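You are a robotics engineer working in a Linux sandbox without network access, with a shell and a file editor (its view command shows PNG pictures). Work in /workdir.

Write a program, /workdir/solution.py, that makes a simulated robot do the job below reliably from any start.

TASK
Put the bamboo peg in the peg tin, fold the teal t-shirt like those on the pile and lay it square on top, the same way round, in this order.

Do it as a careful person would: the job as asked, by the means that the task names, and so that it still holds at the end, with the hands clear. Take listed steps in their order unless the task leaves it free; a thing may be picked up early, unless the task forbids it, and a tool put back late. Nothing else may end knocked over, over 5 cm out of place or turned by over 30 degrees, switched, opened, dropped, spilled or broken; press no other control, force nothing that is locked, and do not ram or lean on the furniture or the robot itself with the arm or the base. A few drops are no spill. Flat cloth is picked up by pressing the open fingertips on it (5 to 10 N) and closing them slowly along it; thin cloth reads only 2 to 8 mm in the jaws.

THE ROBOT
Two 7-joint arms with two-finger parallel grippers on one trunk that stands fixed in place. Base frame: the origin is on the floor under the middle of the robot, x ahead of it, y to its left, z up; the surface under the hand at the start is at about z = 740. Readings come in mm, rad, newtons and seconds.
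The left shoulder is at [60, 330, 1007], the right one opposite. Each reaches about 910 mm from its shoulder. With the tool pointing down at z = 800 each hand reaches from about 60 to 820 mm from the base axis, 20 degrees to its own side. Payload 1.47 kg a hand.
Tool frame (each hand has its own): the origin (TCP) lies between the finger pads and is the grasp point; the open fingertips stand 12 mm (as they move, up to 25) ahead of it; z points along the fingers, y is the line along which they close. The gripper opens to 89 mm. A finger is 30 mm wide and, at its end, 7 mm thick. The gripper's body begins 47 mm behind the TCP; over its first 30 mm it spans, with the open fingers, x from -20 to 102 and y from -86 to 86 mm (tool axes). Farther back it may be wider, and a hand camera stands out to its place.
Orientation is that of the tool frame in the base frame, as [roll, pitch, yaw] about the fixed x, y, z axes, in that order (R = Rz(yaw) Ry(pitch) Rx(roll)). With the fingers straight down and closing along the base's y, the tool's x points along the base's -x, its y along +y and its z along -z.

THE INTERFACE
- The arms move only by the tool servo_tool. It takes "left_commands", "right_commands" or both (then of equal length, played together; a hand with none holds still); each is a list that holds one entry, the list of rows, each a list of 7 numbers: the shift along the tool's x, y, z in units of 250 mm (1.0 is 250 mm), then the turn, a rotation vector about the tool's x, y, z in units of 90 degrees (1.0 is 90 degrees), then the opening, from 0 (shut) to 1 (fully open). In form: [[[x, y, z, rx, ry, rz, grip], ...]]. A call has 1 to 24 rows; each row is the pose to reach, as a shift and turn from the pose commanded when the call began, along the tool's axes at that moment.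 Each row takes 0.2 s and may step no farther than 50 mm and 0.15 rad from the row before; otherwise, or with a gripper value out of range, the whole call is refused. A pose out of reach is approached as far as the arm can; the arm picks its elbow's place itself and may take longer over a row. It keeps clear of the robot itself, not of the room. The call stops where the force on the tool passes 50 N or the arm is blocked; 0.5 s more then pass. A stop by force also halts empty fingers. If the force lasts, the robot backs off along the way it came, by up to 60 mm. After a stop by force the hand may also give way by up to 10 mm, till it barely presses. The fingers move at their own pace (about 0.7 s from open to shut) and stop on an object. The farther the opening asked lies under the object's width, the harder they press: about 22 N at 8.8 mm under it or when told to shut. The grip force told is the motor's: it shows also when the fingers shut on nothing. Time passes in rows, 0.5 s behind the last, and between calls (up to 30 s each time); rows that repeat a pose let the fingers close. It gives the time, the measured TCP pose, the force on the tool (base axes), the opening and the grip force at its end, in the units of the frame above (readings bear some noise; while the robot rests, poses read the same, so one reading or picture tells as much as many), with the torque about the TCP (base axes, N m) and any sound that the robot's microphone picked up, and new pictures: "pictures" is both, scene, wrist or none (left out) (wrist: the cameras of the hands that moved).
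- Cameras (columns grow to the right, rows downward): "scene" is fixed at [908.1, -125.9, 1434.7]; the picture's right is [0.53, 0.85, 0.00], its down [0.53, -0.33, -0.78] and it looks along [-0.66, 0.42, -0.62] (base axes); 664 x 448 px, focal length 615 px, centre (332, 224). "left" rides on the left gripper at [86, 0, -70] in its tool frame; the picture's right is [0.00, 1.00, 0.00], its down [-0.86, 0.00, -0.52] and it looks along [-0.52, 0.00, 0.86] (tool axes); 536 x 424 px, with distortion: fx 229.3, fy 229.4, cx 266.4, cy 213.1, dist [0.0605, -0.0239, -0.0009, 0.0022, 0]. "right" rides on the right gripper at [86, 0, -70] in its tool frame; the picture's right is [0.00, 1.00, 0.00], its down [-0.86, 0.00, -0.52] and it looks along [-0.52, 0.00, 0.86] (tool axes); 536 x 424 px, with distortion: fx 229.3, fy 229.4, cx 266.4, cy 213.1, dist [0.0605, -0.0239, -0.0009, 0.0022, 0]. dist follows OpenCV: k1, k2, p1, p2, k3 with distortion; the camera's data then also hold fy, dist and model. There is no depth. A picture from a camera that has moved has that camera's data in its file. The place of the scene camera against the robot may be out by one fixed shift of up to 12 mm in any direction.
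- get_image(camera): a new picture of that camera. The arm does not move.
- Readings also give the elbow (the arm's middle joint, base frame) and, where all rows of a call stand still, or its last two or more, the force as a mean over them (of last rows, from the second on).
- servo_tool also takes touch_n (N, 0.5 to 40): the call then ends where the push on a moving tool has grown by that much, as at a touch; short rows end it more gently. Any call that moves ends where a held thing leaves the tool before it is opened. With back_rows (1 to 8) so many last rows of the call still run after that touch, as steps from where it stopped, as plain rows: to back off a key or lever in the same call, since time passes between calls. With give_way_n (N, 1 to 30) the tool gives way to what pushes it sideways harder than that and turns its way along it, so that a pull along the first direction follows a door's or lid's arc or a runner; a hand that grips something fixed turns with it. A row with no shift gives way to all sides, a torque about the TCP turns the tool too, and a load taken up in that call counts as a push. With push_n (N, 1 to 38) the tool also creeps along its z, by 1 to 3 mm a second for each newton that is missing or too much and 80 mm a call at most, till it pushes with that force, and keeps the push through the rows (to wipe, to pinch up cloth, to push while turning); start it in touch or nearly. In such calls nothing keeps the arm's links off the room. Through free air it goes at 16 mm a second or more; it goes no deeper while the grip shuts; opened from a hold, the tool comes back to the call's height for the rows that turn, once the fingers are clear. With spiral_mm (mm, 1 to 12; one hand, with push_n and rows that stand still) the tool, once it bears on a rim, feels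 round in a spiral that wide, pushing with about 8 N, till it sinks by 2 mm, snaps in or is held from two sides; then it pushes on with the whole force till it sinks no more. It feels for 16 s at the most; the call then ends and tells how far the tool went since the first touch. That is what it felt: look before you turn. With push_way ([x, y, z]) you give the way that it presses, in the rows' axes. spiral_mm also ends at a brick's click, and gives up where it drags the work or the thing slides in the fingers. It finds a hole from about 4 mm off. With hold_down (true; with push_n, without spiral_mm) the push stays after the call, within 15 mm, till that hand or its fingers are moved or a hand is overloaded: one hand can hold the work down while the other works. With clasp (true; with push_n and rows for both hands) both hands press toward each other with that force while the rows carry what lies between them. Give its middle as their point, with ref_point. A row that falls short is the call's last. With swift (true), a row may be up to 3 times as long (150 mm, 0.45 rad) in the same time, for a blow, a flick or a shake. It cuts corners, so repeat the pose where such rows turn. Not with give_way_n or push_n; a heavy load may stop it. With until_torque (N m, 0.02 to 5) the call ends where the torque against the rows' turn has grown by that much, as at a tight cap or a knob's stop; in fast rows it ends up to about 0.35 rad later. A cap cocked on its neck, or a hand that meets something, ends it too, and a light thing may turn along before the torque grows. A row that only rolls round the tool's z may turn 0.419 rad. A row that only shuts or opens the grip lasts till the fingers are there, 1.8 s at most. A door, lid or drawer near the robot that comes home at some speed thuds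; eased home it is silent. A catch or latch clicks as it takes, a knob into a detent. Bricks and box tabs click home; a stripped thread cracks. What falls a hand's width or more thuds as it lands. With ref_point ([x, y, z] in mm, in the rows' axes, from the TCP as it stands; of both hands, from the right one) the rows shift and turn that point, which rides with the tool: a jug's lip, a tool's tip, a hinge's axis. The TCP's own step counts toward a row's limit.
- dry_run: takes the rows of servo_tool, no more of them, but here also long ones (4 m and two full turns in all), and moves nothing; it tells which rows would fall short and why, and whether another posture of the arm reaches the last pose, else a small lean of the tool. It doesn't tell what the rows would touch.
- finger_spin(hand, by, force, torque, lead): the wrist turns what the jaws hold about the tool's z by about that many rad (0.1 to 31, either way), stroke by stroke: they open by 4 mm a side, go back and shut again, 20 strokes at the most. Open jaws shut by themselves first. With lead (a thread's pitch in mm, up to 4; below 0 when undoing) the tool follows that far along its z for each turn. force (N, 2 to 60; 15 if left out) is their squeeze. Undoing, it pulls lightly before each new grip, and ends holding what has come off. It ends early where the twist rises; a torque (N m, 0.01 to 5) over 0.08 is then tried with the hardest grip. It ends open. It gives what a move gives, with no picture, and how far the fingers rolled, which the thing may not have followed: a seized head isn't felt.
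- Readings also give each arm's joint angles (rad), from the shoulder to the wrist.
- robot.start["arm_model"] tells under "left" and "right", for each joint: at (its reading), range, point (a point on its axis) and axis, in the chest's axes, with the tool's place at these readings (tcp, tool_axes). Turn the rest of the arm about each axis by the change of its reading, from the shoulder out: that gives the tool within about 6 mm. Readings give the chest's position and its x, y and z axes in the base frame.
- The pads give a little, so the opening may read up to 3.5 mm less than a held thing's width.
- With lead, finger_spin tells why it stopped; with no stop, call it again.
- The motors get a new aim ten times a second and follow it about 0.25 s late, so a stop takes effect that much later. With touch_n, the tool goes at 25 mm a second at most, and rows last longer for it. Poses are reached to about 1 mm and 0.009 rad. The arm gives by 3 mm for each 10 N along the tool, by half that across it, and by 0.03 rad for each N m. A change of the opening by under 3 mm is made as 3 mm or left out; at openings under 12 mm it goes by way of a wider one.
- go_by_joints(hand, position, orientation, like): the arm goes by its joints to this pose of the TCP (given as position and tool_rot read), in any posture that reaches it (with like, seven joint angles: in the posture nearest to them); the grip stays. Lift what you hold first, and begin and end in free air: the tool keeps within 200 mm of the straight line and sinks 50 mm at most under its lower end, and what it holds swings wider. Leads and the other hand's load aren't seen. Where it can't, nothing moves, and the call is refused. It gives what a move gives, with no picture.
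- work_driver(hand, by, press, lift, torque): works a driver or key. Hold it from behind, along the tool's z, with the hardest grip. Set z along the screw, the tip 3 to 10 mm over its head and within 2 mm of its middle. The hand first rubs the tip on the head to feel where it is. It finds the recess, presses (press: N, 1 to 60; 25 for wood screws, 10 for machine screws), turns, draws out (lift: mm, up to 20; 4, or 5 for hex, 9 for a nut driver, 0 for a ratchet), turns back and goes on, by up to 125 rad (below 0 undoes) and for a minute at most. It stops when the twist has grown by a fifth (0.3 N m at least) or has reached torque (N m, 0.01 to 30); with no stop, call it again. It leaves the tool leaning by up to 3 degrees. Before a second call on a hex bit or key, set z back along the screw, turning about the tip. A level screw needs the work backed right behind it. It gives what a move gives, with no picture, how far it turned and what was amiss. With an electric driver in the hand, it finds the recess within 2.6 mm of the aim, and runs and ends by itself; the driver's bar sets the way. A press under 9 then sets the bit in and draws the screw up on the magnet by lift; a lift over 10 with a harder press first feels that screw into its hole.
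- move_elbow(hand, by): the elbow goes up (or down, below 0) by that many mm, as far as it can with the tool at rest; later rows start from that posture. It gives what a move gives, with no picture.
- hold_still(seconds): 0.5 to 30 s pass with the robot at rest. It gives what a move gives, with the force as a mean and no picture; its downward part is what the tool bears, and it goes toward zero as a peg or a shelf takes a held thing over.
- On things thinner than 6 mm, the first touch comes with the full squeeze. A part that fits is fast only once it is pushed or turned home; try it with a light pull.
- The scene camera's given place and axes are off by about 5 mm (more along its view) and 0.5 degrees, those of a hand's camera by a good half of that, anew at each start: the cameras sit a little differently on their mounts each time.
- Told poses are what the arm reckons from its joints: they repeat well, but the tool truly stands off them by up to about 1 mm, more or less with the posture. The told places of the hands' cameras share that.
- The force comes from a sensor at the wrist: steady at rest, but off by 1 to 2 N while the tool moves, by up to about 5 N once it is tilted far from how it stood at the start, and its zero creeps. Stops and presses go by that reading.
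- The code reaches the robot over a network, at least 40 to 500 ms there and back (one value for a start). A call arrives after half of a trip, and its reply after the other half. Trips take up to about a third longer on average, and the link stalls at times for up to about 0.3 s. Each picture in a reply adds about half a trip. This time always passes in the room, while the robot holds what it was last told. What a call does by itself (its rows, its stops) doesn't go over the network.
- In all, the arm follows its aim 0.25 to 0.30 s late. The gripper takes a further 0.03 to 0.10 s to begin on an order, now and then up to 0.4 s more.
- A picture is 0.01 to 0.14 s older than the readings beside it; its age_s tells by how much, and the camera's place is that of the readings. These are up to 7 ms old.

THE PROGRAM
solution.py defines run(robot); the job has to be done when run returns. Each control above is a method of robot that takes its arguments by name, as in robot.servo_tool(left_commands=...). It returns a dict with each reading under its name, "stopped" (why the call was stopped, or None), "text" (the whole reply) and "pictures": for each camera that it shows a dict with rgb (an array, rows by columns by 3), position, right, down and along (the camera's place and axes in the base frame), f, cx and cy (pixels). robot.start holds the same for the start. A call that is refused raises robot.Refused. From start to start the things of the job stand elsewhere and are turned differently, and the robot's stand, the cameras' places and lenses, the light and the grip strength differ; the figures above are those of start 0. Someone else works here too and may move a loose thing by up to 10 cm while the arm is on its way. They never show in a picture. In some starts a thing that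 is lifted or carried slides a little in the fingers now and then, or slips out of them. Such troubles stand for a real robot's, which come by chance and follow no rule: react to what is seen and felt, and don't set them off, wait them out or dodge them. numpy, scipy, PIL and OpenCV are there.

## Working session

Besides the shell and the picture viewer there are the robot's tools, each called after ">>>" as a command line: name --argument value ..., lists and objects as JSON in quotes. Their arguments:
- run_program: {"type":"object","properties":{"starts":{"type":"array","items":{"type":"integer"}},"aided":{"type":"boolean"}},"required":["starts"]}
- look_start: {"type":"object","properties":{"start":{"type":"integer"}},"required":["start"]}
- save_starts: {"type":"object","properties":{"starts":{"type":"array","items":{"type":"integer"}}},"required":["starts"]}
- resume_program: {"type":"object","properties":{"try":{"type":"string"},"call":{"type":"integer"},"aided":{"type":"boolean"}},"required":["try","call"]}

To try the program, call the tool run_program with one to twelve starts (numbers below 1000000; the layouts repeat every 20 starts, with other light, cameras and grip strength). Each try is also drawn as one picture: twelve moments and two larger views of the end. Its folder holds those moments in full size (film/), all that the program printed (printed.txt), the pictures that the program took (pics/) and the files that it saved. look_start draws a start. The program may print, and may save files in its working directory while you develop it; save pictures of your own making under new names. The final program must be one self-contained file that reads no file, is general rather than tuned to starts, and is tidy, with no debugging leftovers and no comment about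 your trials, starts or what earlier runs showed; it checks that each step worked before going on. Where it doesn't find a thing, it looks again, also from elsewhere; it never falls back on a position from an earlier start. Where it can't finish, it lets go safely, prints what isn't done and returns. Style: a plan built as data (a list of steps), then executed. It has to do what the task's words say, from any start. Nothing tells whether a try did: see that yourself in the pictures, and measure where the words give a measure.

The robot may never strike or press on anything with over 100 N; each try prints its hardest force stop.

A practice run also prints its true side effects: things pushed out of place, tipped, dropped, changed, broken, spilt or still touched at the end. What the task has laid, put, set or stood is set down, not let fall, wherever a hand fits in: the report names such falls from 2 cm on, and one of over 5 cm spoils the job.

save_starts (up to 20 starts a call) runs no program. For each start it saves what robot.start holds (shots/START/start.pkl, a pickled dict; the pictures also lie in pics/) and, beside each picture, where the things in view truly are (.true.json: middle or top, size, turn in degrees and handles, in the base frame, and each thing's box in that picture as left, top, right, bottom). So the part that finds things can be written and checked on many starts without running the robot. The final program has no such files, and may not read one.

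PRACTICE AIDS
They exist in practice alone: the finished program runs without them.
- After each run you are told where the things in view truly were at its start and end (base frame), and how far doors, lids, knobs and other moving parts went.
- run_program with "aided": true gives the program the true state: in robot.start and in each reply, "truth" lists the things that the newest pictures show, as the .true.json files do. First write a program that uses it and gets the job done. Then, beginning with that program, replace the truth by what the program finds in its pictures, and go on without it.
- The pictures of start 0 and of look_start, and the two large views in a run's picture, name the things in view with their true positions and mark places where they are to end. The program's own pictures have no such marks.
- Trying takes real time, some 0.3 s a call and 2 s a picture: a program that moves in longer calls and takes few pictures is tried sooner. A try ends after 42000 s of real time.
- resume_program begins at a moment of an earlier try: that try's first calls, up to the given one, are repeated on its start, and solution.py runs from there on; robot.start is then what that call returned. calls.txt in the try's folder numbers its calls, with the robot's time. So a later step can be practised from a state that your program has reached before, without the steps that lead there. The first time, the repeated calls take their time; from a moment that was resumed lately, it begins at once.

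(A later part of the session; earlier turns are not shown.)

```bash
cd /workdir && sed -n 1,620p solution.py
```

```text
"""Put the peg in its tin, then open out the teal t-shirt, fold it and lay it on the pile.

Lengths are in mm and angles in degrees. A spot is (x, y, angle) on the table; a point in a
spot's own axes is (s, t), with s along its angle and t to the left of that. The shirt's spot
lies at the top of its collar and points to the hem. A pose of a hand is (x, y, z, yaw,
lean x, lean y, opening): where the shut fingertips are, and how far they point off the vertical.
"""
import itertools
from collections import namedtuple
from contextlib import suppress

import cv2
import numpy as np
from scipy import ndimage, optimize
from scipy.spatial.transform import Rotation

TABLE = 740.0
PEG, TIN, PILE, BOARD = (80, 17, 16), (124, 89, 40), (224, 182, 20), (260, 210, 9)
PILE_TOP = TABLE + 51
PACKET_WIDTH = 186.0

HEM, HALF_HEM = 428.0, 155.0
HALF_SHIRT = np.array([(13, 0), (0, 52), (28, 110), (60, 165), (112, 205), (170, 192), (195, 152),
                       (HEM, HALF_HEM), (HEM, 0)])
SHIRT = np.vstack([HALF_SHIRT, HALF_SHIRT[-2:0:-1] * [1, -1]])
# The shirt laid down by a cuff and the opposite hem corner, from the middle of that diagonal:
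# its outline and the spot of its collar, with the cuff in the right hand and in the left one.
Spread = namedtuple("Spread", "outline collar")
CUFF_RIGHT = Spread(np.array([(-45, -275), (110, -290), (175, -230), (235, -135), (270, 85), (180, 115), (150, 85),
                              (10, 200), (20, 250), (-10, 265), (-35, 235), (-50, 100)]), (200, -177, 146))
CUFF_LEFT = Spread(np.array([(-30, -262), (-5, -272), (140, -135), (175, -160), (270, -145), (272, -80),
                             (238, 92), (150, 178), (0, 238), (-35, 235), (-55, 150)]), (160, 105, 226))

HANDS = ("left", "right")
SIDE = {"left": 1, "right": -1}
SHOULDER = {hand: np.array([60.0, 330.0 * SIDE[hand], 1007.0]) for hand in HANDS}
TIP, WRIST, FULL_OPENING = 24.5, 235.0, 89.0
FINGERS_DOWN = np.diag([-1.0, 1.0, -1.0])
CLEAR_ROWS = 238  # the fingers show below this row of a hand's picture

CELL, CORNER = 2.0, np.array([150.0, -700.0])
GRID = np.dstack(np.meshgrid(np.arange(CORNER[0], 900, CELL), np.arange(CORNER[1], 640, CELL),
                             indexing="ij"))

Notch = namedtuple("Notch", "spot sides")


class Setback(Exception):
    """A step has not worked."""


class Missed(Setback):
    """A grip came up empty, with nothing else disturbed."""


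# ---------------------------------------------------------------- plane geometry

def unit(degrees):
    return np.array([np.cos(np.radians(degrees)), np.sin(np.radians(degrees))])


def angle_of(v):
    return np.degrees(np.arctan2(v[1], v[0]))


def wrap(degrees, near=0.0, period=360.0):
    return near + (degrees - near + period / 2) % period - period / 2


def distance(a, b):
    return np.linalg.norm(np.subtract(a[:2], b[:2]))


def place(spot, st):
    st = np.asarray(st, float)
    return spot[:2] + st[..., :1] * unit(spot[2]) + st[..., 1:] * unit(spot[2] + 90)


def local(spot, xy):
    d = np.asarray(xy) - spot[:2]
    return np.stack([d @ unit(spot[2]), d @ unit(spot[2] + 90)], -1)


def rectangle(spot, size, grow=0.0):
    return place(spot, np.array([(1, 1), (1, -1), (-1, -1), (-1, 1)]) * (np.array(size[:2]) / 2 + grow))


def gap(spot, size, xy):
    """How far the points lie outside a rectangle (below zero: inside it)."""
    out = np.abs(local(spot, xy)) - np.array(size[:2]) / 2
    return np.linalg.norm(np.maximum(out, 0), axis=-1) + np.minimum(out.max(-1), 0)


def dense(polygon, step):
    loop = np.vstack([polygon, polygon[:1]])
    length = np.r_[0, np.cumsum(np.linalg.norm(np.diff(loop, axis=0), axis=1))]
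    at = np.arange(0, length[-1], step)
    return np.c_[np.interp(at, length, loop[:, 0]), np.interp(at, length, loop[:, 1])]


def farthest(points, direction):
    """Middle of the points that lie farthest in a direction."""
    if not len(points):
        raise Setback("the shirt does not lie as it should")
    reach = points @ direction
    return points[reach > reach.max() - 4].mean(0)


def simplex_search(cost, start, steps, **options):
    options["initial_simplex"] = np.vstack([start, start + np.diag(steps)])
    found = optimize.minimize(cost, start, method="Nelder-Mead", options=dict(xatol=0.3, **options))
    return found.fun, found.x


# ---------------------------------------------------------------- cameras and top views

def project(picture, points):
    d = np.asarray(points, float) - picture["position"]
    depth = d @ picture["along"]
    x, y = (d @ picture[axis] / np.maximum(depth, 1) for axis in ("right", "down"))
    k1, k2, p1, p2, k3 = picture["dist"]
    r2 = x * x + y * y
    scale = 1 + r2 * (k1 + r2 * (k2 + r2 * k3))
    u = picture["f"] * (x * scale + 2 * p1 * x * y + p2 * (r2 + 2 * x * x)) + picture["cx"]
    v = picture["fy"] * (y * scale + p1 * (r2 + 2 * y * y) + 2 * p2 * x * y) + picture["cy"]
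    ahead = (depth > 1) & (r2 < 3)
    return np.where(ahead, u, -1e4), np.where(ahead, v, -1e4)


def rays(picture, pixels):
    lens = np.array([[picture["f"], 0, picture["cx"]], [0, picture["fy"], picture["cy"]], [0, 0, 1]])
    flat = cv2.undistortPoints(np.asarray(pixels, float).reshape(-1, 1, 2), lens,
                               np.asarray(picture["dist"], float))[:, 0]
    d = flat[:, :1] * picture["right"] + flat[:, 1:] * picture["down"] + picture["along"]
    return d / np.linalg.norm(d, axis=1, keepdims=True)


def crossing(origins, directions):
    """The largest miss of some rays from the point nearest to them all, and that point."""
    across = [np.eye(3) - np.outer(d, d) for d in directions]
    point = np.linalg.lstsq(sum(across), sum(a @ o for a, o in zip(across, origins)), rcond=None)[0]
    return max(np.linalg.norm(a @ (point - o)) for a, o in zip(across, origins)), point


def from_above(picture, image, z):
    """An image of that picture laid on the grid at height z, and the cells that it shows."""
    u, v = project(picture, np.dstack([GRID, np.full(GRID.shape[:2], z)]))
    shown = (u > 1) & (u < image.shape[1] - 2) & (v > 1) & (v < CLEAR_ROWS)
    return cv2.remap(image, u.astype("f4"), v.astype("f4"), cv2.INTER_LINEAR), shown


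def mosaic(pictures, z):
    rgb, least = np.zeros(GRID.shape[:2] + (3,), np.float32), np.full(GRID.shape[:2], np.inf)
    for picture in pictures:
        top, shown = from_above(picture, picture["rgb"], z)
        slant = np.linalg.norm(GRID - picture["position"][:2], axis=-1)
        better = shown & (slant < least)
        rgb[better], least[better] = top[better], slant[better]
    return rgb, np.isfinite(least)


def colour_gains(picture):
    """Gains that give the table's wood one standard colour, whatever the camera's cast."""
    top, shown = from_above(picture, picture["rgb"], TABLE)
    colours = top[shown & (GRID[..., 0] > 250)].astype(float)
    return np.array([165, 117, 75]) / np.median(colours[colours[:, 0] > 1.1 * colours[:, 1]], axis=0)


def channels(rgb, blur):
    return np.moveaxis(cv2.GaussianBlur(rgb.astype(np.float32), (0, 0), blur), -1, 0)


def cells_in(polygon):
    corners = np.round((polygon - CORNER)[:, ::-1] / CELL * 8).astype(np.int32)
    return cv2.fillPoly(np.zeros(GRID.shape[:2], np.uint8), [corners], 1, shift=3) > 0


def blobs(mask, least_area):
    labels, _ = ndimage.label(mask)
    areas = np.bincount(labels.ravel()) * CELL ** 2
    return [labels == i for i in np.nonzero(areas > least_area)[0] if i]


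def borders(mask):
    found = cv2.findContours(mask.astype(np.uint8), cv2.RETR_EXTERNAL, cv2.CHAIN_APPROX_NONE)[0]
    return [ndimage.gaussian_filter1d(b[:, 0].astype(float), 1.1, axis=0, mode="wrap") for b in found]


def outline(mask):
    return max(borders(mask), key=len)[:, ::-1] * CELL + CORNER


# ---------------------------------------------------------------- finding things

def tealness(rgb):
    r, g, b = channels(rgb, 0.8)
    return (np.minimum(g, 1.2 * b) - r) / (r + g + b + 60)


def teal_mask(rgb):
    teal = tealness(rgb)
    labels, _ = ndimage.label(teal > 0.02)
    cores = np.unique(labels[ndimage.binary_erosion(teal > 0.10)])
    return np.isin(labels, cores[cores > 0]) & ndimage.binary_dilation(teal > 0.05, iterations=2)


def pale_mask(rgb, teal):
    r, _, b = np.moveaxis(rgb.astype(np.float32), -1, 0)
    return (b > 0.72 * r) & (r > 1.6 * np.median(r[teal])) & ~teal


def cloth_mask(rgb):
    """Teal cloth together with the print on it."""
    teal = teal_mask(rgb)
    if not teal.any():
        return teal
    printed = pale_mask(rgb, teal) & ndimage.binary_closing(teal, iterations=10)
    return ndimage.binary_opening(ndimage.binary_fill_holes(teal | printed))


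def print_on(rgb, cloth):
    """The points of the white print that show on this cloth in a top view."""
    return GRID[pale_mask(rgb, teal_mask(rgb)) & ndimage.binary_erosion(cloth, iterations=3)]


def yellow_mask(rgb):
    r, g, b = channels(rgb, 1.0) + 5
    tone = np.log(g / b) - 0.8 * np.log(r / g)
    wood = np.median(tone[(r > 1.1 * g) & (g > 35)])
    return ndimage.binary_opening((tone > wood + 0.3) & (r > 0.95 * g) & (g > 25))


def bounding_box(mask):
    middle, size, turn = cv2.minAreaRect(GRID[mask].astype(np.float32))
    return np.array([*middle, turn + 90 * (size[1] > size[0])])


def nearest_view(pictures, spot):
    return min(pictures, key=lambda p: distance(p["position"] + 300 * p["along"], spot))


def fit_box(picture, mask, spot, size, base=TABLE):
    """The share of a blob that an upright box misses where it covers it best, and that spot."""
    def filled(points, shift=0):
        blank = np.zeros((CLEAR_ROWS, mask.shape[1]), np.uint8)
        return cv2.fillConvexPoly(blank, cv2.convexHull(points), 1, shift=shift) > 0

    def shadow(at):
        u, v = project(picture, [(*xy, z) for xy in rectangle(at, size) for z in (base, base + size[2])])
        return filled(np.round(np.c_[u, v] * 8).astype(np.int32), 3)

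    labels, _ = ndimage.label(mask[:CLEAR_ROWS])
    under = labels[shadow(spot) & (labels > 0)]
    if not len(under):
        return 1.0, spot
    blob = filled(cv2.findNonZero((labels == np.bincount(under).argmax()).astype(np.uint8)))
    for step in (10, 3):
        miss, spot = simplex_search(lambda at: (shadow(at) ^ blob).sum() / blob.sum(), spot, [step] * 3, fatol=1e-3)
    return miss, spot


def best_fit(fits):
    miss, spot = min(fits, key=lambda fit: fit[0], default=(1.0, None))
    return np.array([*spot[:2], wrap(spot[2])]) if miss < 0.22 else None


def find_tin(pictures):
    fits = []
    for blob in blobs(yellow_mask(mosaic(pictures, TABLE + 25)[0]), 3000):
        spot = bounding_box(blob)
        picture = nearest_view(pictures, spot)
        fits += [fit_box(picture, yellow_mask(picture["rgb"]), spot + [0, 0, turn], TIN) for turn in (0, 90)]
    return best_fit(fits)


def find_pile(pictures):
    """The spot of the pile's top shirt, pointing from its print to its collar."""
    rgb, fits = mosaic(pictures, PILE_TOP - 3)[0], []
    for blob in blobs(cloth_mask(rgb), 25000):
        spot, white = bounding_box(blob), print_on(rgb, blob)
        if len(white) * CELL ** 2 > 1000:
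            spot[2] = max(spot[2] + 90 * np.arange(4), key=lambda a: unit(a) @ (spot[:2] - white.mean(0)))
            picture = nearest_view(pictures, spot)
            fits.append(fit_box(picture, cloth_mask(picture["rgb"]), spot, PILE, PILE_TOP - 25))
    return best_fit(fits)


def find_peg(pictures, tin=None):
    """The spot of the bar of the peg's size that is darkest against all around it, anywhere or in the tin."""
    rgb, shown = mosaic(pictures, TABLE + 12)
    hidden = ~shown | (tealness(rgb) > 0.04) | (GRID[..., 0] < 195)
    elsewhere = tin is not None and gap(tin, TIN, GRID) > -25
    light = np.where(hidden, 0, np.log(rgb[..., 0] + 12)).astype(np.float32)
    window = np.moveaxis(np.mgrid[-28:29, -28:29] * CELL, 0, -1)

    def mean(image, turn, middle, half_size):
        patch = (abs(local(np.array([0, 0, turn]), window) - middle) < half_size).all(-1).astype(np.float32)
        return cv2.filter2D(image, -1, patch / patch.sum())

    found = []
    for turn in range(0, 180, 10):
        bar = np.max([mean(light, turn, (s, 0), (7, 6)) for s in (-30, -15, 15, 30)], axis=0)
        around = np.min([mean(light, turn, (s, t), (18, 3)) for s in (-20, 20) for t in (-18, 18)]
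                        + [mean(light, turn, (s, 0), (3, 7)) for s in (-49, 49)], axis=0)
        covered = mean(hidden.astype(np.float32), turn, (0, 0), (40, 8)) > 0.01
        contrast = np.where(covered | elsewhere, 0, around - bar)
        cell = np.unravel_index(contrast.argmax(), contrast.shape)
        found.append((contrast[cell], (around[cell] + bar[cell]) / 2, np.array([*GRID[cell], turn])))
    contrast, threshold, spot = max(found, key=lambda f: f[0])
    if contrast < (0.15 if tin is None else 0.1):
        return None
    points = GRID[cells_in(rectangle(spot, PEG, 7)) & (light < threshold)]
    axis = np.linalg.eigh(np.cov(points.T))[1][:, 1]
    along = (points - points.mean(0)) @ axis
    return np.array([*(points.mean(0) + axis * (along.min() + along.max()) / 2), angle_of(axis)])


def find_shirt(pictures, pile, z=TABLE + 5):
    """Footprint of the loose shirt: the cells that every picture of them takes for cloth."""
    cloth, shown_once = ~cells_in(rectangle(pile, PILE, 14)), False
    for picture in pictures:
        top, shown = from_above(picture, cloth_mask(picture["rgb"][:CLEAR_ROWS + 4]).astype(np.float32), z)
        cloth, shown_once = cloth & ((top > 0.5) | ~shown), shown_once | shown
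    return max(blobs(ndimage.binary_opening(cloth & shown_once, iterations=2), 4000), key=np.sum, default=None)


def loose_ends(mask):
    """Tips of a footprint, each with the way into the cloth; the most prominent comes first."""
    edge, span = dense(outline(mask), 3.0), 12
    inward = ndimage.uniform_filter1d(edge, 2 * span + 1, axis=0, mode="wrap") - edge
    sharpness = np.linalg.norm(inward, axis=1)
    inward /= sharpness[:, None] + 1e-6
    convex = ndimage.map_coordinates(mask, ((edge + 8 * inward - CORNER) / CELL).T, order=0)
    peaks = sharpness == ndimage.maximum_filter1d(sharpness, span + 1, mode="wrap")
    offset = edge - GRID[mask].mean(0)
    merit = np.linalg.norm(offset, axis=1) + 4 * sharpness - 0.2 * offset[:, 1]
    return [(edge[i], inward[i]) for i in np.argsort(-merit) if convex[i] and peaks[i] and sharpness[i] > 5]


def hanging_cloth(picture):
    """Mask of the cloth that hangs into a picture taken upside down."""
    r, g, b = channels(picture["rgb"][:CLEAR_ROWS + 12], 0.8)
    green = (g > np.maximum(r + 1, 1.6 * r - 36)) & (g > 0.92 * b - 6) & (r < 140)
    labels, _ = ndimage.label(ndimage.binary_opening(green))
    return np.isin(labels, labels[-3][labels[-3] > 0])


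def hanging_tips(picture, mask, top):
    """Rays, as origin and direction, to the lowest tips of the cloth that hangs from a point."""
    origin, tips = picture["position"], []
    normal = np.r_[top[:2] - origin[:2], 0]
    for border in borders(mask):
        d = rays(picture, border)
        points = origin + d * (normal @ normal / (d @ normal))[:, None]
        z = points[:, 2]
        lowest = (z == ndimage.minimum_filter1d(z, 31, mode="wrap")) & (border[:, 1] < CLEAR_ROWS + 6)
        if len(border) > 40:
            tips += [(z[i], d[i]) for i in np.nonzero(lowest)[0]
                     if z[i] > top[2] - 560 and distance(points[i], top) < 190]
    return [(origin, d) for _, d in sorted(tips, key=lambda tip: tip[0])[:3]]


def find_hanging_corner(pictures, top):
    """The lowest tip that three pictures show and none rules out; of two about as low, the one nearer to the robot."""
    masks = [hanging_cloth(picture) for picture in pictures]
    views = [hanging_tips(picture, mask, top) for picture, mask in zip(pictures, masks)]
    matches = [crossing(*zip(*match)) for trio in itertools.combinations(views, 3) for match in itertools.product(*trio)]
    found = np.reshape([(*tip, miss) for miss, tip in matches if miss < 8 and distance(tip, top) < 140], (-1, 4))
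    for picture, mask in zip(pictures, masks):
        u, v = project(picture, found[:, :3])
        found = found[ndimage.map_coordinates(ndimage.distance_transform_edt(~mask), [v, u], order=1) < 5]
    if not len(found):
        return None
    best = found[np.argmin(found @ [0.3, -0.05, 1, 2])]
    return np.median(found[np.linalg.norm(found - best, axis=1) < 20, :3], axis=0)


def find_collar(mask, expected):
    """The notch of the collar's size that a footprint has about at this spot, with the outline on both its sides."""
    edge, found = dense(outline(mask), 2.0), []
    hull = np.sort(cv2.convexHull(edge.astype(np.float32), returnPoints=False)[:, 0])
    for first, last in zip(hull, np.roll(hull, -1)):
        loop, count = np.roll(edge, -first, axis=0), (last - first) % len(edge)
        chord = loop[count] - loop[0]
        spot = np.r_[loop[0] + chord / 2, wrap(angle_of(chord) + 90, expected[2], 180)]
        depth = local(spot, loop[:count + 1])[:, 0].max()
        if 60 < np.linalg.norm(chord) < 130 and depth > 5 and abs(spot[2] - expected[2]) < 25:
            found.append(Notch(spot, sorted([loop[::-1], loop[count:]], key=lambda side: local(spot, side[0])[1])))
    near = [notch for notch in found if distance(notch.spot, expected) < 65]
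    return min(near, key=lambda notch: distance(notch.spot, expected), default=None)


def fold_edge(picture, spot, s, side):
    """How far from the middle line the cloth ends on one side, just beyond this value of s."""
    st = np.dstack(np.meshgrid(s + np.arange(5, 60, 5), side * np.arange(170), indexing="ij"))
    u, v = project(picture, np.dstack([place(spot, st), np.full(st.shape[:2], TABLE + 10)]))
    cloth = ndimage.map_coordinates(ndimage.binary_opening(teal_mask(picture["rgb"]), iterations=2), [v, u], order=0)
    return np.median((cloth * abs(st[..., 1])).max(1))


def side_edges(st, rows):
    """The right and left edges of a footprint, given in a spot's axes, at these values of s."""
    bands = [st[abs(st[:, 0] - s) < 5, 1] for s in rows]
    if not all(map(len, bands)):
        raise Setback("the shirt is not as long as it should be")
    return np.array([(band.min(), band.max()) for band in bands]).T


def as_wide_as_the_pile(right, left):
    """Whether two edges lie the right way apart, with nothing sticking out of either."""
    bulge = max(edge.max() - np.percentile(edge, 70) for edge in (-right, left))
    return abs(np.median(left - right) - PACKET_WIDTH) < 24 and bulge < 16


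def aligned(spot, points, rows, t):
    """The spot moved onto the straight line through (rows, t), at the near end of the points."""
    slope, offset = np.polyfit(rows, t, 1)
    line = np.r_[place(spot, (0, offset)), spot[2] + np.degrees(np.arctan(slope))]
    return np.r_[place(line, (local(line, points)[:, 0].min(), 0)), line[2]]


# ---------------------------------------------------------------- moving the arms

def pose(xy, z, yaw, lean=(0, 0), opening=0.0):
    return np.array([*xy[:2], z, yaw, *lean, opening], float)


def changed(q, shift=(0, 0), rise=0.0, z=None, yaw=None, lean=None, opening=None):
    return pose(q[:2] + shift, (q[2] if z is None else z) + rise, q[3] if yaw is None else yaw,
                q[4:6] if lean is None else lean, q[6] if opening is None else opening)


def leaning(lean):
    return Rotation.from_rotvec([lean[1], -lean[0], 0], degrees=True).as_matrix()


def tool_frame(q):
    axes = leaning(q[4:6]) @ Rotation.from_euler("z", q[3], degrees=True).as_matrix() @ FINGERS_DOWN
    return q[:3] - TIP * axes[:, 2], axes


def bearing(hand, xy):
    return angle_of(np.asarray(xy[:2]) - SHOULDER[hand][:2])


def easy_yaw(hand, xy, yaw, period=180.0):
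    """Of the yaws that come to the same, the one that turns the last joint least."""
    return wrap(yaw, bearing(hand, xy) - 180, period)


def within_reach(hand, q):
    """The pose, leant as far as it takes to keep the wrist at a workable distance from the shoulder."""
    outward = unit(bearing(hand, q))
    for _ in range(75):
        reach = np.linalg.norm(q[:3] - WRIST * tool_frame(q)[1][:, 2] - SHOULDER[hand])
        if 280 <= reach <= 678:
            break
        q = changed(q, lean=q[4:6] + outward * np.sign(reach - 500))
    return q


def tip_shortfall(opening):
    """How much less far the fingertips reach at this opening than when they are shut."""
    return TIP - np.interp(opening * FULL_OPENING, [0, 22, 44, 67, 89], [24.5, 25.3, 23.7, 19.5, 12.2])


class Arms:
    """Both arms, moved along lists of poses, and their cameras."""

    def __init__(self, robot):
        self.robot, self.gains = robot, {}
        self.pose = {hand: pose((0, 0), 0, -180, opening=1.0) for hand in HANDS}
        self.read(robot.start)

    def read(self, reply):
        self.reply = reply
        for hand, last in self.pose.items():
            tcp, axes = self.tool(hand)
            fingers = axes[:, 2]
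            lean = unit(angle_of(fingers)) * np.degrees(np.arccos(np.clip(-fingers[2], -1, 1)))
            yaw = wrap(angle_of((leaning(lean).T @ axes @ FINGERS_DOWN)[:, 0]), last[3])
            tips = tcp + TIP * fingers
            self.pose[hand] = pose(tips, tips[2], yaw, lean, last[6])

    def tool(self, hand):
        return (np.array(self.reply[hand + "_position"], float),
                Rotation.from_euler("xyz", self.reply[hand + "_tool_rot"]).as_matrix())

    def width(self, hand):
        return self.reply[hand + "_grip_width"]

    def holds(self, hand):
        return self.pose[hand][6] == 0 and self.width(hand) > 0.8

    def picture(self, hand):
        picture = self.robot.get_image(camera=hand)["pictures"][hand]
        if hand not in self.gains:
            self.gains[hand] = colour_gains(picture)
        return {**picture, "rgb": (picture["rgb"] * self.gains[hand]).clip(0, 255).astype(np.uint8)}

    def rows_to(self, goals, step):
        """Steps from where the hands are through the goals, each short enough for one row."""
        def short(a, b):
            (p, axes), (p2, axes2) = tool_frame(a), tool_frame(b)
            return (np.linalg.norm(p2 - p) <= step and abs(b - a)[3:6].max() < 12
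                    and np.trace(axes.T @ axes2) > 1 + 2 * unit(8)[0])

        rows, at = [], self.pose
        for goal in goals:
            for count in itertools.count(1):
                lines = {hand: np.linspace(at[hand], goal[hand], count + 1) for hand in goal}
                if all(short(a, b) for line in lines.values() for a, b in zip(line, line[1:])):
                    break
            rows += [{hand: changed(lines[hand][i + 1], opening=goal[hand][6]) for hand in goal} for i in range(count)]
            at = goal
        return rows

    def play(self, rows, options):
        for hand in rows[0]:
            tcp, axes = self.tool(hand)
            commands = []
            for row in rows:
                p, turned = tool_frame(row[hand])
                turn = Rotation.from_matrix(axes.T @ turned).as_rotvec(degrees=True)
                commands.append(np.r_[axes.T @ (p - tcp) / 250, turn / 90, row[hand][6]].tolist())
            options = {**options, hand + "_commands": [commands]}
        reply = self.robot.servo_tool(**options)
        self.pose.update(rows[-1])
        self.read(reply)

    def move(self, ways, step=48.0, **options):
        """Take the hands together through their lists of poses; False if a touch has ended that."""
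        ways = {hand: [within_reach(hand, q) for q in way] for hand, way in ways.items()}
        goals = [{hand: way[min(i, len(way) - 1)] for hand, way in ways.items()}
                 for i in range(max(map(len, ways.values())))]
        for _ in range(8):
            rows = self.rows_to(goals, step)
            self.play(rows[:24], options)
            if self.reply["stopped"] and "touch_n" in options:
                return False
            if self.reply["stopped"]:
                raise Setback(self.reply["stopped"])
            short = any(np.linalg.norm((self.pose[hand] - q)[:3]) > 15 for hand, q in rows[:24][-1].items())
            goals = rows[:24][-1:] * int(short) + rows[24:]
            if not goals:
                return True
        raise Setback("an arm cannot get there")

    def by_joints(self, hand, q):
        """Go to a pose in free air so as to arrive with the elbow up."""
        tcp, axes = tool_frame(q)
        towards = bearing(hand, q)
        like = np.radians([-SIDE[hand] * towards, 5, 0, 100, 0, 75, SIDE[hand] * (q[3] + 180 - towards)])
        reply = self.robot.go_by_joints(hand=hand, position=tcp.tolist(), like=like.tolist(),
                                        orientation=Rotation.from_matrix(axes).as_euler("xyz").tolist())
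        self.pose[hand] = changed(q, opening=self.pose[hand][6])
        self.read(reply)

    def hover(self, places, z):
        """Hold hands over these places, fingers down and cameras ahead."""
        goals = {hand: within_reach(hand, pose(xy, z, -180, opening=float(not self.holds(hand))))
                 for hand, xy in places.items()}
        try:
            self.move({hand: [changed(self.pose[hand], z=max(self.pose[hand][2], 860)), q] for hand, q in goals.items()})
        except Setback:
            pass
        for hand, q in goals.items():
            if np.linalg.norm((self.pose[hand] - q)[:4]) > 20 or abs(self.reply[hand + "_joint angles"][2]) > 0.8:
                self.by_joints(hand, q)

    def look(self, places, z=1190.0):
        self.hover(places, z)
        return [self.picture(hand) for hand in places]

    def feel_down(self, goals, force):
        """Lower the hands gently; gives how far above their goals a touch has stopped them."""
        if self.move({hand: [q] for hand, q in goals.items()}, step=12, touch_n=force):
            return 0.0
        return min(self.pose[hand][2] - q[2] for hand, q in goals.items())

    def pinch(self, grips):
        """Press the open fingertips on cloth and close them along it.

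        For each hand: its open pose at the table, and the way to the finger that is to stay put.
        """
        self.move({hand: [changed(self.pose[hand], z=max(self.pose[hand][2], 860), opening=q[6]),
                          changed(q, z=850), changed(q, rise=62)] for hand, (q, _) in grips.items()})
        if self.feel_down({hand: changed(q, rise=6) for hand, (q, _) in grips.items()}, 10) > 14:
            raise Setback("something is in the way of the fingers")
        ways = {}
        for hand, (q, anchor) in grips.items():
            travel = np.asarray(anchor, float) * q[6] * 42
            q = changed(q, z=max(q[2], self.pose[hand][2] - 9))
            ways[hand] = [changed(q, rise=-tip_shortfall(q[6]))] * 2
            ways[hand] += [changed(q, travel * (1 - left), -tip_shortfall(q[6] * left), opening=q[6] * max(left - 0.25, 0))
                           for left in (1, 0.75, 0.5, 0.25, 0, 0)]
        self.move(ways)
        if not all(map(self.holds, grips)):
            self.release({hand: (0, 0) for hand in HANDS if self.pose[hand][6] == 0})
            raise Missed("the fingers have shut on nothing")

    def carry(self, ways, step=48.0):
        """Move hands that hold something, and make sure that they still do."""
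        self.move(ways, step)
        if not all(map(self.holds, ways)):
            raise Setback("it has slipped from the fingers")

    def follow(self, stations, step=48.0):
        """Carry with both hands through stations, each of which gives a pose for either hand."""
        self.carry({hand: [station[hand] for station in stations] for hand in HANDS}, step)

    def release(self, sweeps, opening=0.4, climb=0.0):
        """Open the fingers while they sweep aside, which lays the held edge flat, and rise."""
        self.move({hand: [changed(self.pose[hand], np.multiply(sweep, share), rise + climb * share, opening=opening)
                          for share, rise in ((0.15, 0), (0.3, 0), (0.6, 1), (0.9, 8), (1, 40), (1, 80))]
                   for hand, sweep in sweeps.items()})


# ---------------------------------------------------------------- the job
```

```bash
cd /workdir && sed -n 620,1135p solution.py
```

```text
LOOKOUTS = [{"left": (470, 330), "right": (470, -230)}, {"left": (540, 150), "right": (520, -420)},
            {"left": (390, 380), "right": (420, 0)}]
HANGING_FROM = np.array([430.0, -10.0, 1470.0])
NIP = 0.45  # opening with which flat cloth is pinched
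TAB = 19.0  # how far from the middle of that opening the cloth leaves the shut fingers
FROM_COLLAR = 86.0
CUFF_S = 115.0
FOLD_LINE = (104.0, 86.0)  # its distance from the middle line at the collar and at the hem
HALF_LINE = 220.0
PACKET_NIP, PACKET_BITE, PACKET_SPREAD = 0.6, 38.0, 55.0


class Job:
    """The arms, and what is known so far of the things on the table."""

    def __init__(self, robot):
        self.arms = Arms(robot)
        self.tin = self.pile = self.shirt = None  # spots
        self.footprint = self.points = self.grips = self.fold = None
        self.span = self.length = self.facing = 0.0
        self.peg_taken = self.on_pile = False
        self.way_down = []  # the way along which a held thing is set down
        self.handle = None  # where to take the shirt up anew
        self.misses = 0

    def search(self, name, find):
        """Look from one place after another till a thing is found."""
        for places in LOOKOUTS:
            found = find(self.arms.look(places, 1170))
            if found is not None:
                return found
        raise Setback(f"the {name} is not in sight")

    def see_shirt(self, middle, z=TABLE + 5):
        """Take the footprint of the shirt that lies about here; gives the points of its print."""
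        x = min(middle[0] + 60, 525)
        pictures = self.arms.look({"left": (x, np.clip(middle[1] + 150, 150, 340)),
                                   "right": (x, min(middle[1] - 150, -100))})
        self.footprint = find_shirt(pictures, self.pile, z)
        if self.footprint is None:
            raise Setback("the shirt is not where it was laid")
        self.points = GRID[self.footprint]
        return print_on(mosaic(pictures, z)[0], self.footprint)

    def crowding(self, points, room):
        """By how much these points lack room beside the tin and beside the pile."""
        return np.maximum(room - np.array([gap(self.tin, TIN, points).min(), gap(self.pile, BOARD, points).min()]), 0)

    def free_spot(self, shape, wanted, spots):
        """The spot nearest to the wanted one at which a shape keeps clear of the tin and the pile."""
        edge = dense(shape, 14.0)
        area = np.vstack([edge + share * (edge.mean(0) - edge) for share in (0, 0.25, 0.5, 0.75)])

        def cost(spot):
            return self.crowding(place(spot, area), (25, 32)) ** 2 @ [1, 1.5] + abs(spot - wanted) @ [2, 0.5, 8]

        return min((np.array(spot, float) for spot in itertools.product(*spots)), key=cost)

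    def with_room(self, xy, inward):
        """A grip, moved inward as far as it takes to leave the fingers room."""
        steps = (xy + way * inward for way in range(8 * self.misses, 100, 2))
        return next((p for p in steps if not self.crowding(p, 34).any()), xy)

    def let_go(self):
        """Set down whatever is held, open the fingers and lift the hands clear."""
        arms = self.arms
        bearer = next(filter(arms.holds, HANDS), None)
        for hand in sorted(HANDS, key=lambda hand: hand == bearer):
            with suppress(Setback, arms.robot.Refused):
                if hand == bearer:
                    q, self.handle = arms.pose[hand], self.way_down[-1][:2]
                    way = [pose(p, p[2], easy_yaw(hand, p, q[3], 90)) for p in self.way_down]
                    arms.move({hand: [changed(q, z=max(q[2], 860))] + way})
                    arms.feel_down({hand: changed(way[-1], z=TABLE + 4)}, 4)
            with suppress(Setback, arms.robot.Refused):
                arms.move({hand: [changed(arms.pose[hand], opening=0.35)] * 2})
                arms.hover({hand: LOOKOUTS[0][hand]}, 1170)


def find_things(job):
    for hand, xy in LOOKOUTS[0].items():
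        job.arms.by_joints(hand, pose(xy, 1170, -180))
    job.tin, job.pile = job.search("tin", find_tin), job.search("pile", find_pile)


def take_peg(job):
    arms, peg = job.arms, job.search("peg", find_peg)
    for _ in range(4):
        arms.move({"left": [pose(peg, TABLE + 130, easy_yaw("left", peg, peg[2]), opening=0.6)]})
        expected, peg = peg, find_peg([arms.picture("left")])
        if peg is None:
            raise Setback("the peg is no longer there")
        if distance(peg, expected) < 15:
            break
    q = pose(peg, TABLE + 3, wrap(peg[2], arms.pose["left"][3], 180), opening=0.4)
    arms.move({"left": [changed(q, rise=90), changed(q, rise=50)]})
    if arms.feel_down({"left": q}, 5) > 5:
        raise Setback("something is in the way of the fingers")
    arms.move({"left": [changed(q, opening=0)] * 2})
    job.way_down = [(*peg[:2], z) for z in (860, TABLE + 70)]
    if not 8 < arms.width("left") < 26:
        raise Setback("the peg is not between the fingers")
    job.peg_taken = True
    arms.carry({"left": [changed(q, rise=50, opening=0)]})


def lower_peg_into_tin(job):
    arms = job.arms
    for _ in range(4):
        expected = job.tin
        arms.carry({"left": [pose(expected, TABLE + 53, easy_yaw("left", expected, expected[2]))]})
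        job.tin = find_tin([arms.picture("left")])
        if job.tin is None:
            job.tin = job.search("tin", find_tin)
        elif distance(job.tin, expected) < 20:
            break
    q = pose(job.tin, TABLE + 53, wrap(job.tin[2], arms.pose["left"][3], 180))
    arms.carry({"left": [q]})
    if arms.feel_down({"left": changed(q, z=TABLE + 4)}, 4) > 15:
        raise Setback("the peg does not go down into the tin")
    q = changed(arms.pose["left"], opening=0.34)
    arms.move({"left": [q, q, changed(q, z=TABLE + 60)]})


def peg_is_in_tin(job):
    arms = job.arms
    q = pose(job.tin, TABLE + 160, easy_yaw("left", job.tin, job.tin[2]), opening=1.0)
    arms.move({"left": [changed(arms.pose["left"], z=q[2]), q]})
    if find_peg([arms.picture("left")], job.tin) is not None:
        return True
    peg = job.search("peg", find_peg)
    return gap(job.tin, TIN, peg[:2]) < 0


def put_peg_in_tin(job):
    if not (job.peg_taken and peg_is_in_tin(job)):
        take_peg(job)
        lower_peg_into_tin(job)
        if not peg_is_in_tin(job):
            raise Setback("the peg does not show in the tin")
    job.handle = None
    job.arms.hover(LOOKOUTS[0], 1170)


def make_ready(job):
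    """Take the shirt off the pile if it is there, and see whether the tin or the pile has been moved."""
    if job.on_pile:
        with suppress(Missed):
            job.arms.pinch({"right": (pose(job.pile, PILE_TOP + 5, job.pile[2] - 180, opening=PACKET_NIP), (0, 0))})
        job.let_go()
        job.on_pile = False
    pictures = job.arms.look(LOOKOUTS[0], 1170)
    tin, pile = find_tin(pictures), find_pile(pictures)
    job.tin, job.pile = job.tin if tin is None else tin, job.pile if pile is None else pile


def watching_pose(x, y, z):
    """The left hand, level and pointing at the hanging shirt, with its camera underneath."""
    return pose((x, y), z, -90, (0, -86), 0.8)


def choose_end(job):
    """The loose end nearest to the handle, or else the most prominent: the hand for it, its tip and its way in."""
    ends = loose_ends(job.search("shirt", lambda pictures: find_shirt(pictures, job.pile)))
    ends = [("right" if tip[1] < 170 else "left", tip, inward) for tip, inward in ends]
    ends = [end for end in ends if distance(end[1], SHOULDER[end[0]]) < 740]
    if not ends:
        raise Setback("the shirt shows no end to take")
    return min(ends, key=lambda end: end[0] == "left" if job.handle is None else distance(end[1], job.handle))


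def pinch_loose_end(job):
    """Go over an end, choose anew if it is no longer there, and pinch it."""
    arms, tip = job.arms, (0, 0)
    for _ in range(3):
        before, (hand, tip, inward) = tip, choose_end(job)
        yaw = easy_yaw(hand, tip, angle_of(inward), 360)
        waiting = {other: [pose(xy, 1170, -180, opening=1.0)] for other, xy in LOOKOUTS[0].items()}
        arms.move({**waiting, hand: [pose(tip, 950, yaw, opening=1.0)]})
        close_up = find_shirt([arms.picture(hand)], job.pile)
        nearby = [] if close_up is None else [end for end, _ in loose_ends(close_up) if distance(end, tip) < 25]
        if nearby or distance(tip, before) < 15:
            break
    xy = job.with_room(min(nearby, key=lambda end: distance(end, tip), default=tip) + 19 * inward, inward)
    arms.pinch({hand: (pose(xy, TABLE, yaw, opening=0.55), (0, 0))})


def lift_by_loose_end(job):
    """Hang the shirt from the right hand; an end on the far side is first brought over by the left one."""
    arms, top = job.arms, HANGING_FROM
    y = min((job.tin[1] + job.pile[1]) / 2 + 40, 130)
    job.way_down = [(590, y, 1250), (640, y, 1150), (560, y, 1000), (310, y, TABLE + 50)]
    pinch_loose_end(job)
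    if arms.holds("left"):
        job.let_go()
        pinch_loose_end(job)
    if not arms.holds("right"):
        raise Setback("its end is out of the right hand's reach")
    q = arms.pose["right"]
    turn = -90 - q[3]
    arms.carry({"right": [pose(q, 980, q[3]), pose(top, 1200, q[3] + 0.4 * turn, (0, 15)),
                          pose(top, 1380, q[3] + 0.95 * turn, (0, 50))] + [pose(top, top[2], -90, (0, 80))] * 2})


def catch_hanging_corner(job):
    """Look at the shirt's lower end from below and from above, and take its lowest tip with the left hand."""
    arms, top, heights = job.arms, HANGING_FROM, itertools.cycle((1020, 1140))
    z = next(heights)
    arms.move({"left": [pose((430, 330), 1100, -135, opening=1.0), watching_pose(350, 240, z + 60)]})
    for _ in range(4):
        pictures = []
        for x, up in ((335, 80), (430, 90), (530, 80), (520, 0), (425, -40), (335, 0)):
            arms.move({"left": [watching_pose(x, 208, z + up)]})
            pictures.append(arms.picture("left"))
        corner = find_hanging_corner(pictures, top)
        if corner is None:
            z = next(heights)
            continue
        held = corner + 12 * (top - corner) / np.linalg.norm(top - corner)
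        q = pose(held - [0, 15, 0], held[2] - 4, -90, (0, -75), 0.8)
        below = [changed(q, (0, 170), -45), changed(q, rise=-50), changed(q, rise=-25), q]
        arms.move({"left": below + [changed(q, rise=0.3 * i, opening=0.8 * (i < 2)) for i in range(1, 6)]})
        if arms.holds("left"):
            job.span = np.linalg.norm(top - held)
            return
        arms.move({"left": [q, q] + below[::-1]})
    raise Setback("the hanging corner could not be caught")


def spread_along_diagonal(job):
    """Draw the two corners apart and trail the shirt down. Once laid, it is taken up anew by a hem corner."""
    arms, expected = job.arms, CUFF_RIGHT if job.shirt is None else CUFF_LEFT
    spot = job.free_spot(expected.outline, (370, 50, 0), (range(270, 411, 20), range(-60, 260, 10), range(-20, 21, 5)))
    start = dict(arms.pose)
    middle = (start["left"][:3] + start["right"][:3]) / 2
    ways = {hand: [] for hand in HANDS}
    for hand, slant in (("left", -12), ("right", 40)):
        side = SIDE[hand]
        for share in (0.25, 0.5, 0.75, 1):
            up, across = unit(90 * share)
            p = middle + (np.r_[place(spot, (130, 0)), 1150] - middle) * share - [0, 0, 50 * up * across]
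            p += side * (job.span - 25) / 2 * np.r_[across * unit(spot[2] + 90), -up]
            ways[hand].append(pose(p, p[2], -90 + spot[2] * share, (0, start[hand][5] * (1 - share) + slant * share)))
        last_stretch = TABLE + TIN[2] + 32 if hand == "left" else 767  # the left hand may pass over the tin
        for s, z, slant in ((295, 1070, 28), (290, 980, 20), (155, 838, 10), (10, last_stretch, 5), (0, 762, 5)):
            lean = unit(spot[2] + 90) * slant * (-0.4 if side > 0 else 1)
            ways[hand].append(pose(place(spot, (s, side * (job.span / 2 - 3))), z, -90 + spot[2], lean))
    arms.carry(ways)
    if job.span < 400:
        raise Setback("it has not fallen open yet")
    job.shirt = spot
    arms.release({hand: unit(spot[2] + 90) * 14 * SIDE[hand] for hand in HANDS}, NIP)


def find_shoulders(job):
    """Check that the collar has come into view, and choose grips beside it."""
    spot = job.shirt
    job.see_shirt(place(spot, (115, 0)))
    job.handle = farthest(job.points, unit(spot[2] - 15))
    notches = (find_collar(job.footprint, np.r_[place(spot, (s, t)), spot[2] + turn])
               for s, t, turn in (CUFF_RIGHT.collar, CUFF_LEFT.collar))
    collar = next(filter(None, notches), None)
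    if collar is None:
        raise Setback("the collar has not come into view")
    down = unit(collar.spot[2])
    job.grips = {hand: job.with_room(side[int(FROM_COLLAR / 2)] + 5 * down, down) for hand, side in zip(HANDS, collar.sides)}
    job.facing = wrap(collar.spot[2] - 180)


def lay_face_down(job):
    """Hang the shirt by its shoulders and trail it toward the robot, which lays it out on its face."""
    arms, facing = job.arms, job.facing
    spot = job.free_spot(SHIRT, (235, 10, 0), (range(215, 256, 10), range(-60, 260, 8), range(-8, 13, 4)))
    yaws = {hand: facing - 180 + side * (78 if side * facing > 0 else 90) for hand, side in SIDE.items()}
    arms.pinch({hand: (pose(xy, TABLE - 0.5, yaws[hand], opening=NIP), -unit(facing)) for hand, xy in job.grips.items()})
    left, right = (arms.pose[hand][:2] for hand in HANDS)
    half, start = distance(left, right) / 2 + 2, np.r_[(left + right) / 2, angle_of(left - right) - 90]
    held = 24 + 0.42 * FROM_COLLAR
    hanging = HEM - held + 15

    def station(at, height, slant):
        return {hand: pose(place(at, (0, SIDE[hand] * half)), TABLE + height, at[2] - 180 + 70 * SIDE[hand],
                           slant * unit(at[2])) for hand in HANDS}

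    def along(s):
        return np.r_[place(spot, (held + s, 0)), spot[2]]

    over, top = along(250), hanging + 45
    arms.follow([station(start, 120, 0), station(0.7 * start + 0.3 * over, 300, 5), station(0.3 * start + 0.7 * over, top, 15)]
                + [station(along(445), top, 32)] * 4)
    arms.follow([station(along(s), height, slant) for s, height, slant in
                 ((435, hanging + 10, 32), (385, hanging - 25, 28), (300, hanging - 85, 24), (170, 200, 18), (70, 85, 12), (0, 10, 8))])
    inward = (half - 68) * unit(spot[2] + 90)
    arms.release({hand: -48 * unit(spot[2]) - SIDE[hand] * inward for hand in HANDS})
    job.shirt, job.handle = spot, place(spot, (HEM, -HALF_HEM))


def find_outline(job):
    """Check that the shirt lies flat on its face, and take its middle line."""
    white = job.see_shirt(place(job.shirt, (215, 0)))
    if len(white) > 100:
        job.handle = place(job.shirt, (HEM, HALF_HEM))
        raise Setback("the shirt lies face up")
    collar = find_collar(job.footprint, job.shirt)
    if collar is None:
        raise Setback("the shirt does not lie open")
    neck = collar.spot[:2]
    right, left = side_edges(local(job.shirt, job.points), np.linspace(260, 370, 8))
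    job.shirt = np.r_[neck, angle_of(place(job.shirt, (315, np.mean(left + right) / 2)) - neck)]
    st = local(job.shirt, job.points)
    corners = np.array([farthest(st * [1, side], unit(45)) for side in SIDE.values()])
    if np.mean(left - right) < 278 or (corners < (385, 130)).any():
        raise Setback("the shirt does not lie smooth")


def fold_side(job, side, sleeve_height):
    """Fold one side onto the back: its own hand takes the hem corner, the other hand the sleeve."""
    arms, spot, outward = job.arms, job.shirt, side * unit(job.shirt[2] + 90)
    hem_hand, sleeve_hand = HANDS[::side]
    st = local(spot, job.points) * [1, side]
    corner, cuff = farthest(st, unit(45)) - [16, 4], farthest(st[abs(st[:, 0] - CUFF_S) < 20], unit(90)) - [0, 8]
    grips, arcs = {}, {}
    for hand, at, end, ahead, last in ((sleeve_hand, cuff, CUFF_S, 22, sleeve_height), (hem_hand, corner, corner[0], 0, 16)):
        xy, clearance = job.with_room(place(spot, at * [1, side]), -outward), ahead / 4.5
        grips[hand] = pose(xy, TABLE - 0.5 + clearance, spot[2] - 180, ahead * unit(spot[2]), NIP), -outward
        line = np.interp(end, (0, HEM), FOLD_LINE)
        radius, arcs[hand] = side * local(spot, xy)[1] - TAB - line, []
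        for turn in np.linspace(24, 180, 11):
            out, up = unit(turn)
            share = (1 - out) / 2
            height = (5 + clearance) * (1 - share) + last * share + (radius + 8) * up
            arcs[hand].append(pose(place(spot, (at[0] + (end - at[0]) * share, side * (line + radius * out))), TABLE + height,
                                   spot[2] - 180, ahead * (1 - share) * unit(spot[2]) + (ahead * up / 2 + 12 * share) * outward))
    for hand, grip in grips.items():
        arms.pinch({hand: grip})
    arms.carry(arcs)
    for _ in range(3):
        q = arms.pose[sleeve_hand]
        excess = fold_edge(arms.picture(sleeve_hand), spot, CUFF_S, side) - PACKET_WIDTH / 2 - 3
        pull = min(1.8 * excess, 40, side * local(spot, q[:2])[1] + 45)
        if pull < 6:
            break
        arms.carry({sleeve_hand: [changed(q, -pull / 2 * outward, 10), changed(q, -pull * outward)]}, 14)
    arms.release({hem_hand: -44 * outward, sleeve_hand: -40 * outward}, 0.3)


def fold_right_side(job):
    fold_side(job, SIDE["right"], 17)


def check_right_side(job):
    """Check that the fold has stayed, and follow the collar if it has slid."""
    job.see_shirt(place(job.shirt, (215, 0)))
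    collar = find_collar(job.footprint, job.shirt)
    if collar is not None:
        job.shirt = np.r_[collar.spot[:2], angle_of(place(job.shirt, (HEM, 0)) - collar.spot[:2])]
    right, _ = side_edges(local(job.shirt, job.points), np.linspace(60, 380, 24))
    if -right.min() > PACKET_WIDTH / 2 + 35:
        raise Setback("the side has not stayed folded")


def fold_left_side(job):
    fold_side(job, SIDE["left"], 28)


def find_hem(job):
    """Check that the shirt is now a straight strip, and choose grips on its hem."""
    job.see_shirt(place(job.shirt, (215, 0)), TABLE + 8)
    st = local(job.shirt, job.points)
    rows = np.linspace(st[:, 0].min() + 45, st[:, 0].max() - 35, 24)
    right, left = side_edges(st, rows)
    if not as_wide_as_the_pile(right, left):
        raise Setback("the sides are not folded in evenly")
    job.shirt = aligned(job.shirt, job.points, rows[:14], (left + right)[:14] / 2)
    st = local(job.shirt, job.points)
    middle = side_edges(st, rows[-2:]).mean()
    job.grips = {hand: farthest(st[abs(st[:, 1] - middle - PACKET_SPREAD * side) < 10], unit(0)) for hand, side in SIDE.items()}


def fold_in_half(job):
    arms, spot = job.arms, job.shirt
    along, across = unit(spot[2]), unit(spot[2] + 90)
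    grips, arcs = {}, {}
    for hand, side in SIDE.items():
        (end, t), yaw, lean = job.grips[hand], spot[2] - 180 + 80 * side, -10 * side * across
        grips[hand] = pose(job.with_room(place(spot, (end - 8, t)), -along), TABLE + 2, yaw, lean, 0.5), -along
        radius, arcs[hand] = local(spot, grips[hand][0][:2])[0] - 21 - HALF_LINE, []
        for turn in np.linspace(15, 180, 12):
            out, up = unit(turn)
            share = (1 - out) / 2
            xy = place(spot, (HALF_LINE + radius * out, t + (PACKET_SPREAD * side - t) * share))
            arcs[hand].append(pose(xy, TABLE + 4 + 20 * share + 0.9 * radius * up, yaw, lean + 6 * share * along))
    arms.pinch(grips)
    arms.carry(arcs)
    arms.release({hand: -45 * along for hand in HANDS}, 0.3)


def find_packet(job):
    """Check the size of the packet, find the middle of its fold and see once more where the pile is."""
    job.see_shirt(place(job.shirt, (150, 0)), TABLE + 12)
    st = local(job.shirt, job.points)
    near, far = np.clip(st[:, 0].min(), 0, 12), np.percentile(st[:, 0], 99)
    right, left = side_edges(st, np.linspace(near + 40, far - 20, 24))
    job.fold, job.length = np.array([far, np.mean((left + right)[-6:]) / 2]), far - near
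    if not (192 < job.length < 242 and st[:, 0].min() > -32 and as_wide_as_the_pile(right, left)):
        raise Setback("the packet is not of the pile's size")
    pile = find_pile(job.arms.look({"right": job.pile[:2] + [20, 0]}, 1080))
    job.pile = job.search("pile", find_pile) if pile is None else pile


def holding_fold(spot, s, t, z, slant=0, opening=0.0):
    """Both hands side by side on the packet's fold, their wrists leaning apart and clear of the trunk."""
    poses = {}
    for hand, side in SIDE.items():
        xy = place(spot, (s, t + side * PACKET_SPREAD))
        yaw = np.clip(spot[2] + 85 * side, bearing(hand, xy) - 145, bearing(hand, xy) + 145) - 180
        lean = min(slant, (xy[0] - 265) / 4) * unit(spot[2]) - 10 * side * unit(spot[2] + 90)
        poses[hand] = pose(xy, z, yaw, lean, opening)
    return poses


def trailing_onto_pile(pile, length):
    """The stations from which the hanging packet is laid on the pile, the first high above it."""
    hanging, end = length - PACKET_BITE + 15, PACKET_BITE - 11 - length / 2
    reachable = max(s for s in range(0, 200, 4) if distance(place(pile, (s, PACKET_SPREAD)), SHOULDER["left"]) < 905 or not s)
    stations = [holding_fold(pile, min(end + hanging + 40, reachable), 0, PILE_TOP + hanging + 20)] * 4
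    for laid, slope, slack in ((0.05, 90, 28), (0.27, 80, 22), (0.52, 65, 14), (0.77, 45, 4), (1, 0, 0)):
        out, up = unit(slope) * hanging * (1 - laid)
        s = min(end + slack + hanging * (1 - laid) - out, reachable - 50 * laid)
        stations.append(holding_fold(pile, s, 0, PILE_TOP + up + 14 * laid, 20 * laid))
    return stations


def lay_on_pile(job):
    """Lift the packet by its fold and trail it onto the pile, collar first, which turns it face up."""
    arms, spot, (far, middle) = job.arms, job.shirt, job.fold
    grips = holding_fold(spot, far + PACKET_NIP * FULL_OPENING / 2 - PACKET_BITE, middle, TABLE + 5, -8, PACKET_NIP)
    arms.pinch({hand: (q, -unit(spot[2])) for hand, q in grips.items()})
    hanging = job.length - PACKET_BITE + 15
    arms.follow([holding_fold(spot, far - PACKET_BITE - hanging * back, middle, TABLE + hanging * up + extra) for back, up, extra in
                 ((0.15, 0.5, 0), (0.45, 0.87, 0), (0.65, 1, 0), (0.65, 1, PILE_TOP - TABLE + 20))], 35)
    stations, job.on_pile = trailing_onto_pile(job.pile, job.length), True
    arms.follow(stations[:4], 35)
    arms.follow(stations[4:], 35)
    arms.release({hand: -45 * unit(job.pile[2]) for hand in HANDS}, 0.5, 14)


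def pat_flat(job):
    arms = job.arms
    arms.hover({"left": LOOKOUTS[0]["left"], "right": job.pile[:2]}, 940)
    for s in (40, -5, -50):
        q = pose(place(job.pile, (s, 0)), PILE_TOP + 55, job.pile[2] - 180, opening=1.0)
        arms.move({"right": [q]})
        arms.feel_down({"right": changed(q, z=PILE_TOP + 8 - tip_shortfall(q[6]))}, 6)
        arms.move({"right": [q]})


def check_pile(job):
    """Check that the cloth keeps within the pile's edges and that the print lies over the pile's."""
    rgb = mosaic(job.arms.look({"right": job.pile[:2] + [20, 0]}, 1080), PILE_TOP + 16)[0]
    stack = max(blobs(cloth_mask(rgb), 25000), key=np.sum, default=None)
    if stack is None or gap(job.pile, PILE, GRID[stack]).max() > 27:
        raise Setback("the shirt does not lie square on the pile")
    white = print_on(rgb, stack)
    if len(white) < 400 or distance(white.mean(0), place(job.pile, (-38, 3))) > 42:
        raise Setback("the shirt does not lie like those under it")


# After a setback the plan goes on at the step named third, or else tries the same step again.
Step = namedtuple("Step", "name action go_to", defaults=[None])
PLAN = [
    Step("find the tin and the pile", find_things),
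    Step("put the peg in the tin", put_peg_in_tin),
    Step("make ready for the shirt", make_ready),
    Step("lift the shirt by a loose end", lift_by_loose_end, make_ready),
    Step("catch the opposite corner", catch_hanging_corner, make_ready),
    Step("spread the shirt", spread_along_diagonal, make_ready),
    Step("find its shoulders", find_shoulders, make_ready),
    Step("lay it on its face", lay_face_down, make_ready),
    Step("find its outline", find_outline, make_ready),
    Step("fold its right side in", fold_right_side, make_ready),
    Step("check that fold", check_right_side, make_ready),
    Step("fold its left side in", fold_left_side, make_ready),
    Step("find its hem", find_hem, make_ready),
    Step("fold it in half", fold_in_half, make_ready),
    Step("find the packet", find_packet, make_ready),
    Step("lay it on the pile", lay_on_pile, make_ready),
    Step("pat it flat", pat_flat, check_pile),
    Step("check the pile", check_pile, make_ready),
    Step("see that the peg is still in the tin", put_peg_in_tin),
]
MOST_SETBACKS, LATEST_RETRY = 12, 600.0


def run(robot):
    job, actions, index, retrying, setbacks = Job(robot), [step.action for step in PLAN], 0, 0, 0
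    while index < len(PLAN):
        step = PLAN[index]
        try:
            step.action(job)
            job.misses *= index < retrying
            index += 1
        except (Setback, robot.Refused) as trouble:
            print(f"Could not {step.name}: {trouble}")
            job.let_go()
            setbacks += 1
            if setbacks > MOST_SETBACKS or job.arms.reply["time"] > LATEST_RETRY:
                print("Not done: " + "; ".join(step.name for step in PLAN[index:]))
                return
            missed = isinstance(trouble, Missed)
            job.misses, retrying = (job.misses + 1) * missed, index
            if missed:
                index -= 1
            elif step.go_to:
                index = actions.index(step.go_to)
```

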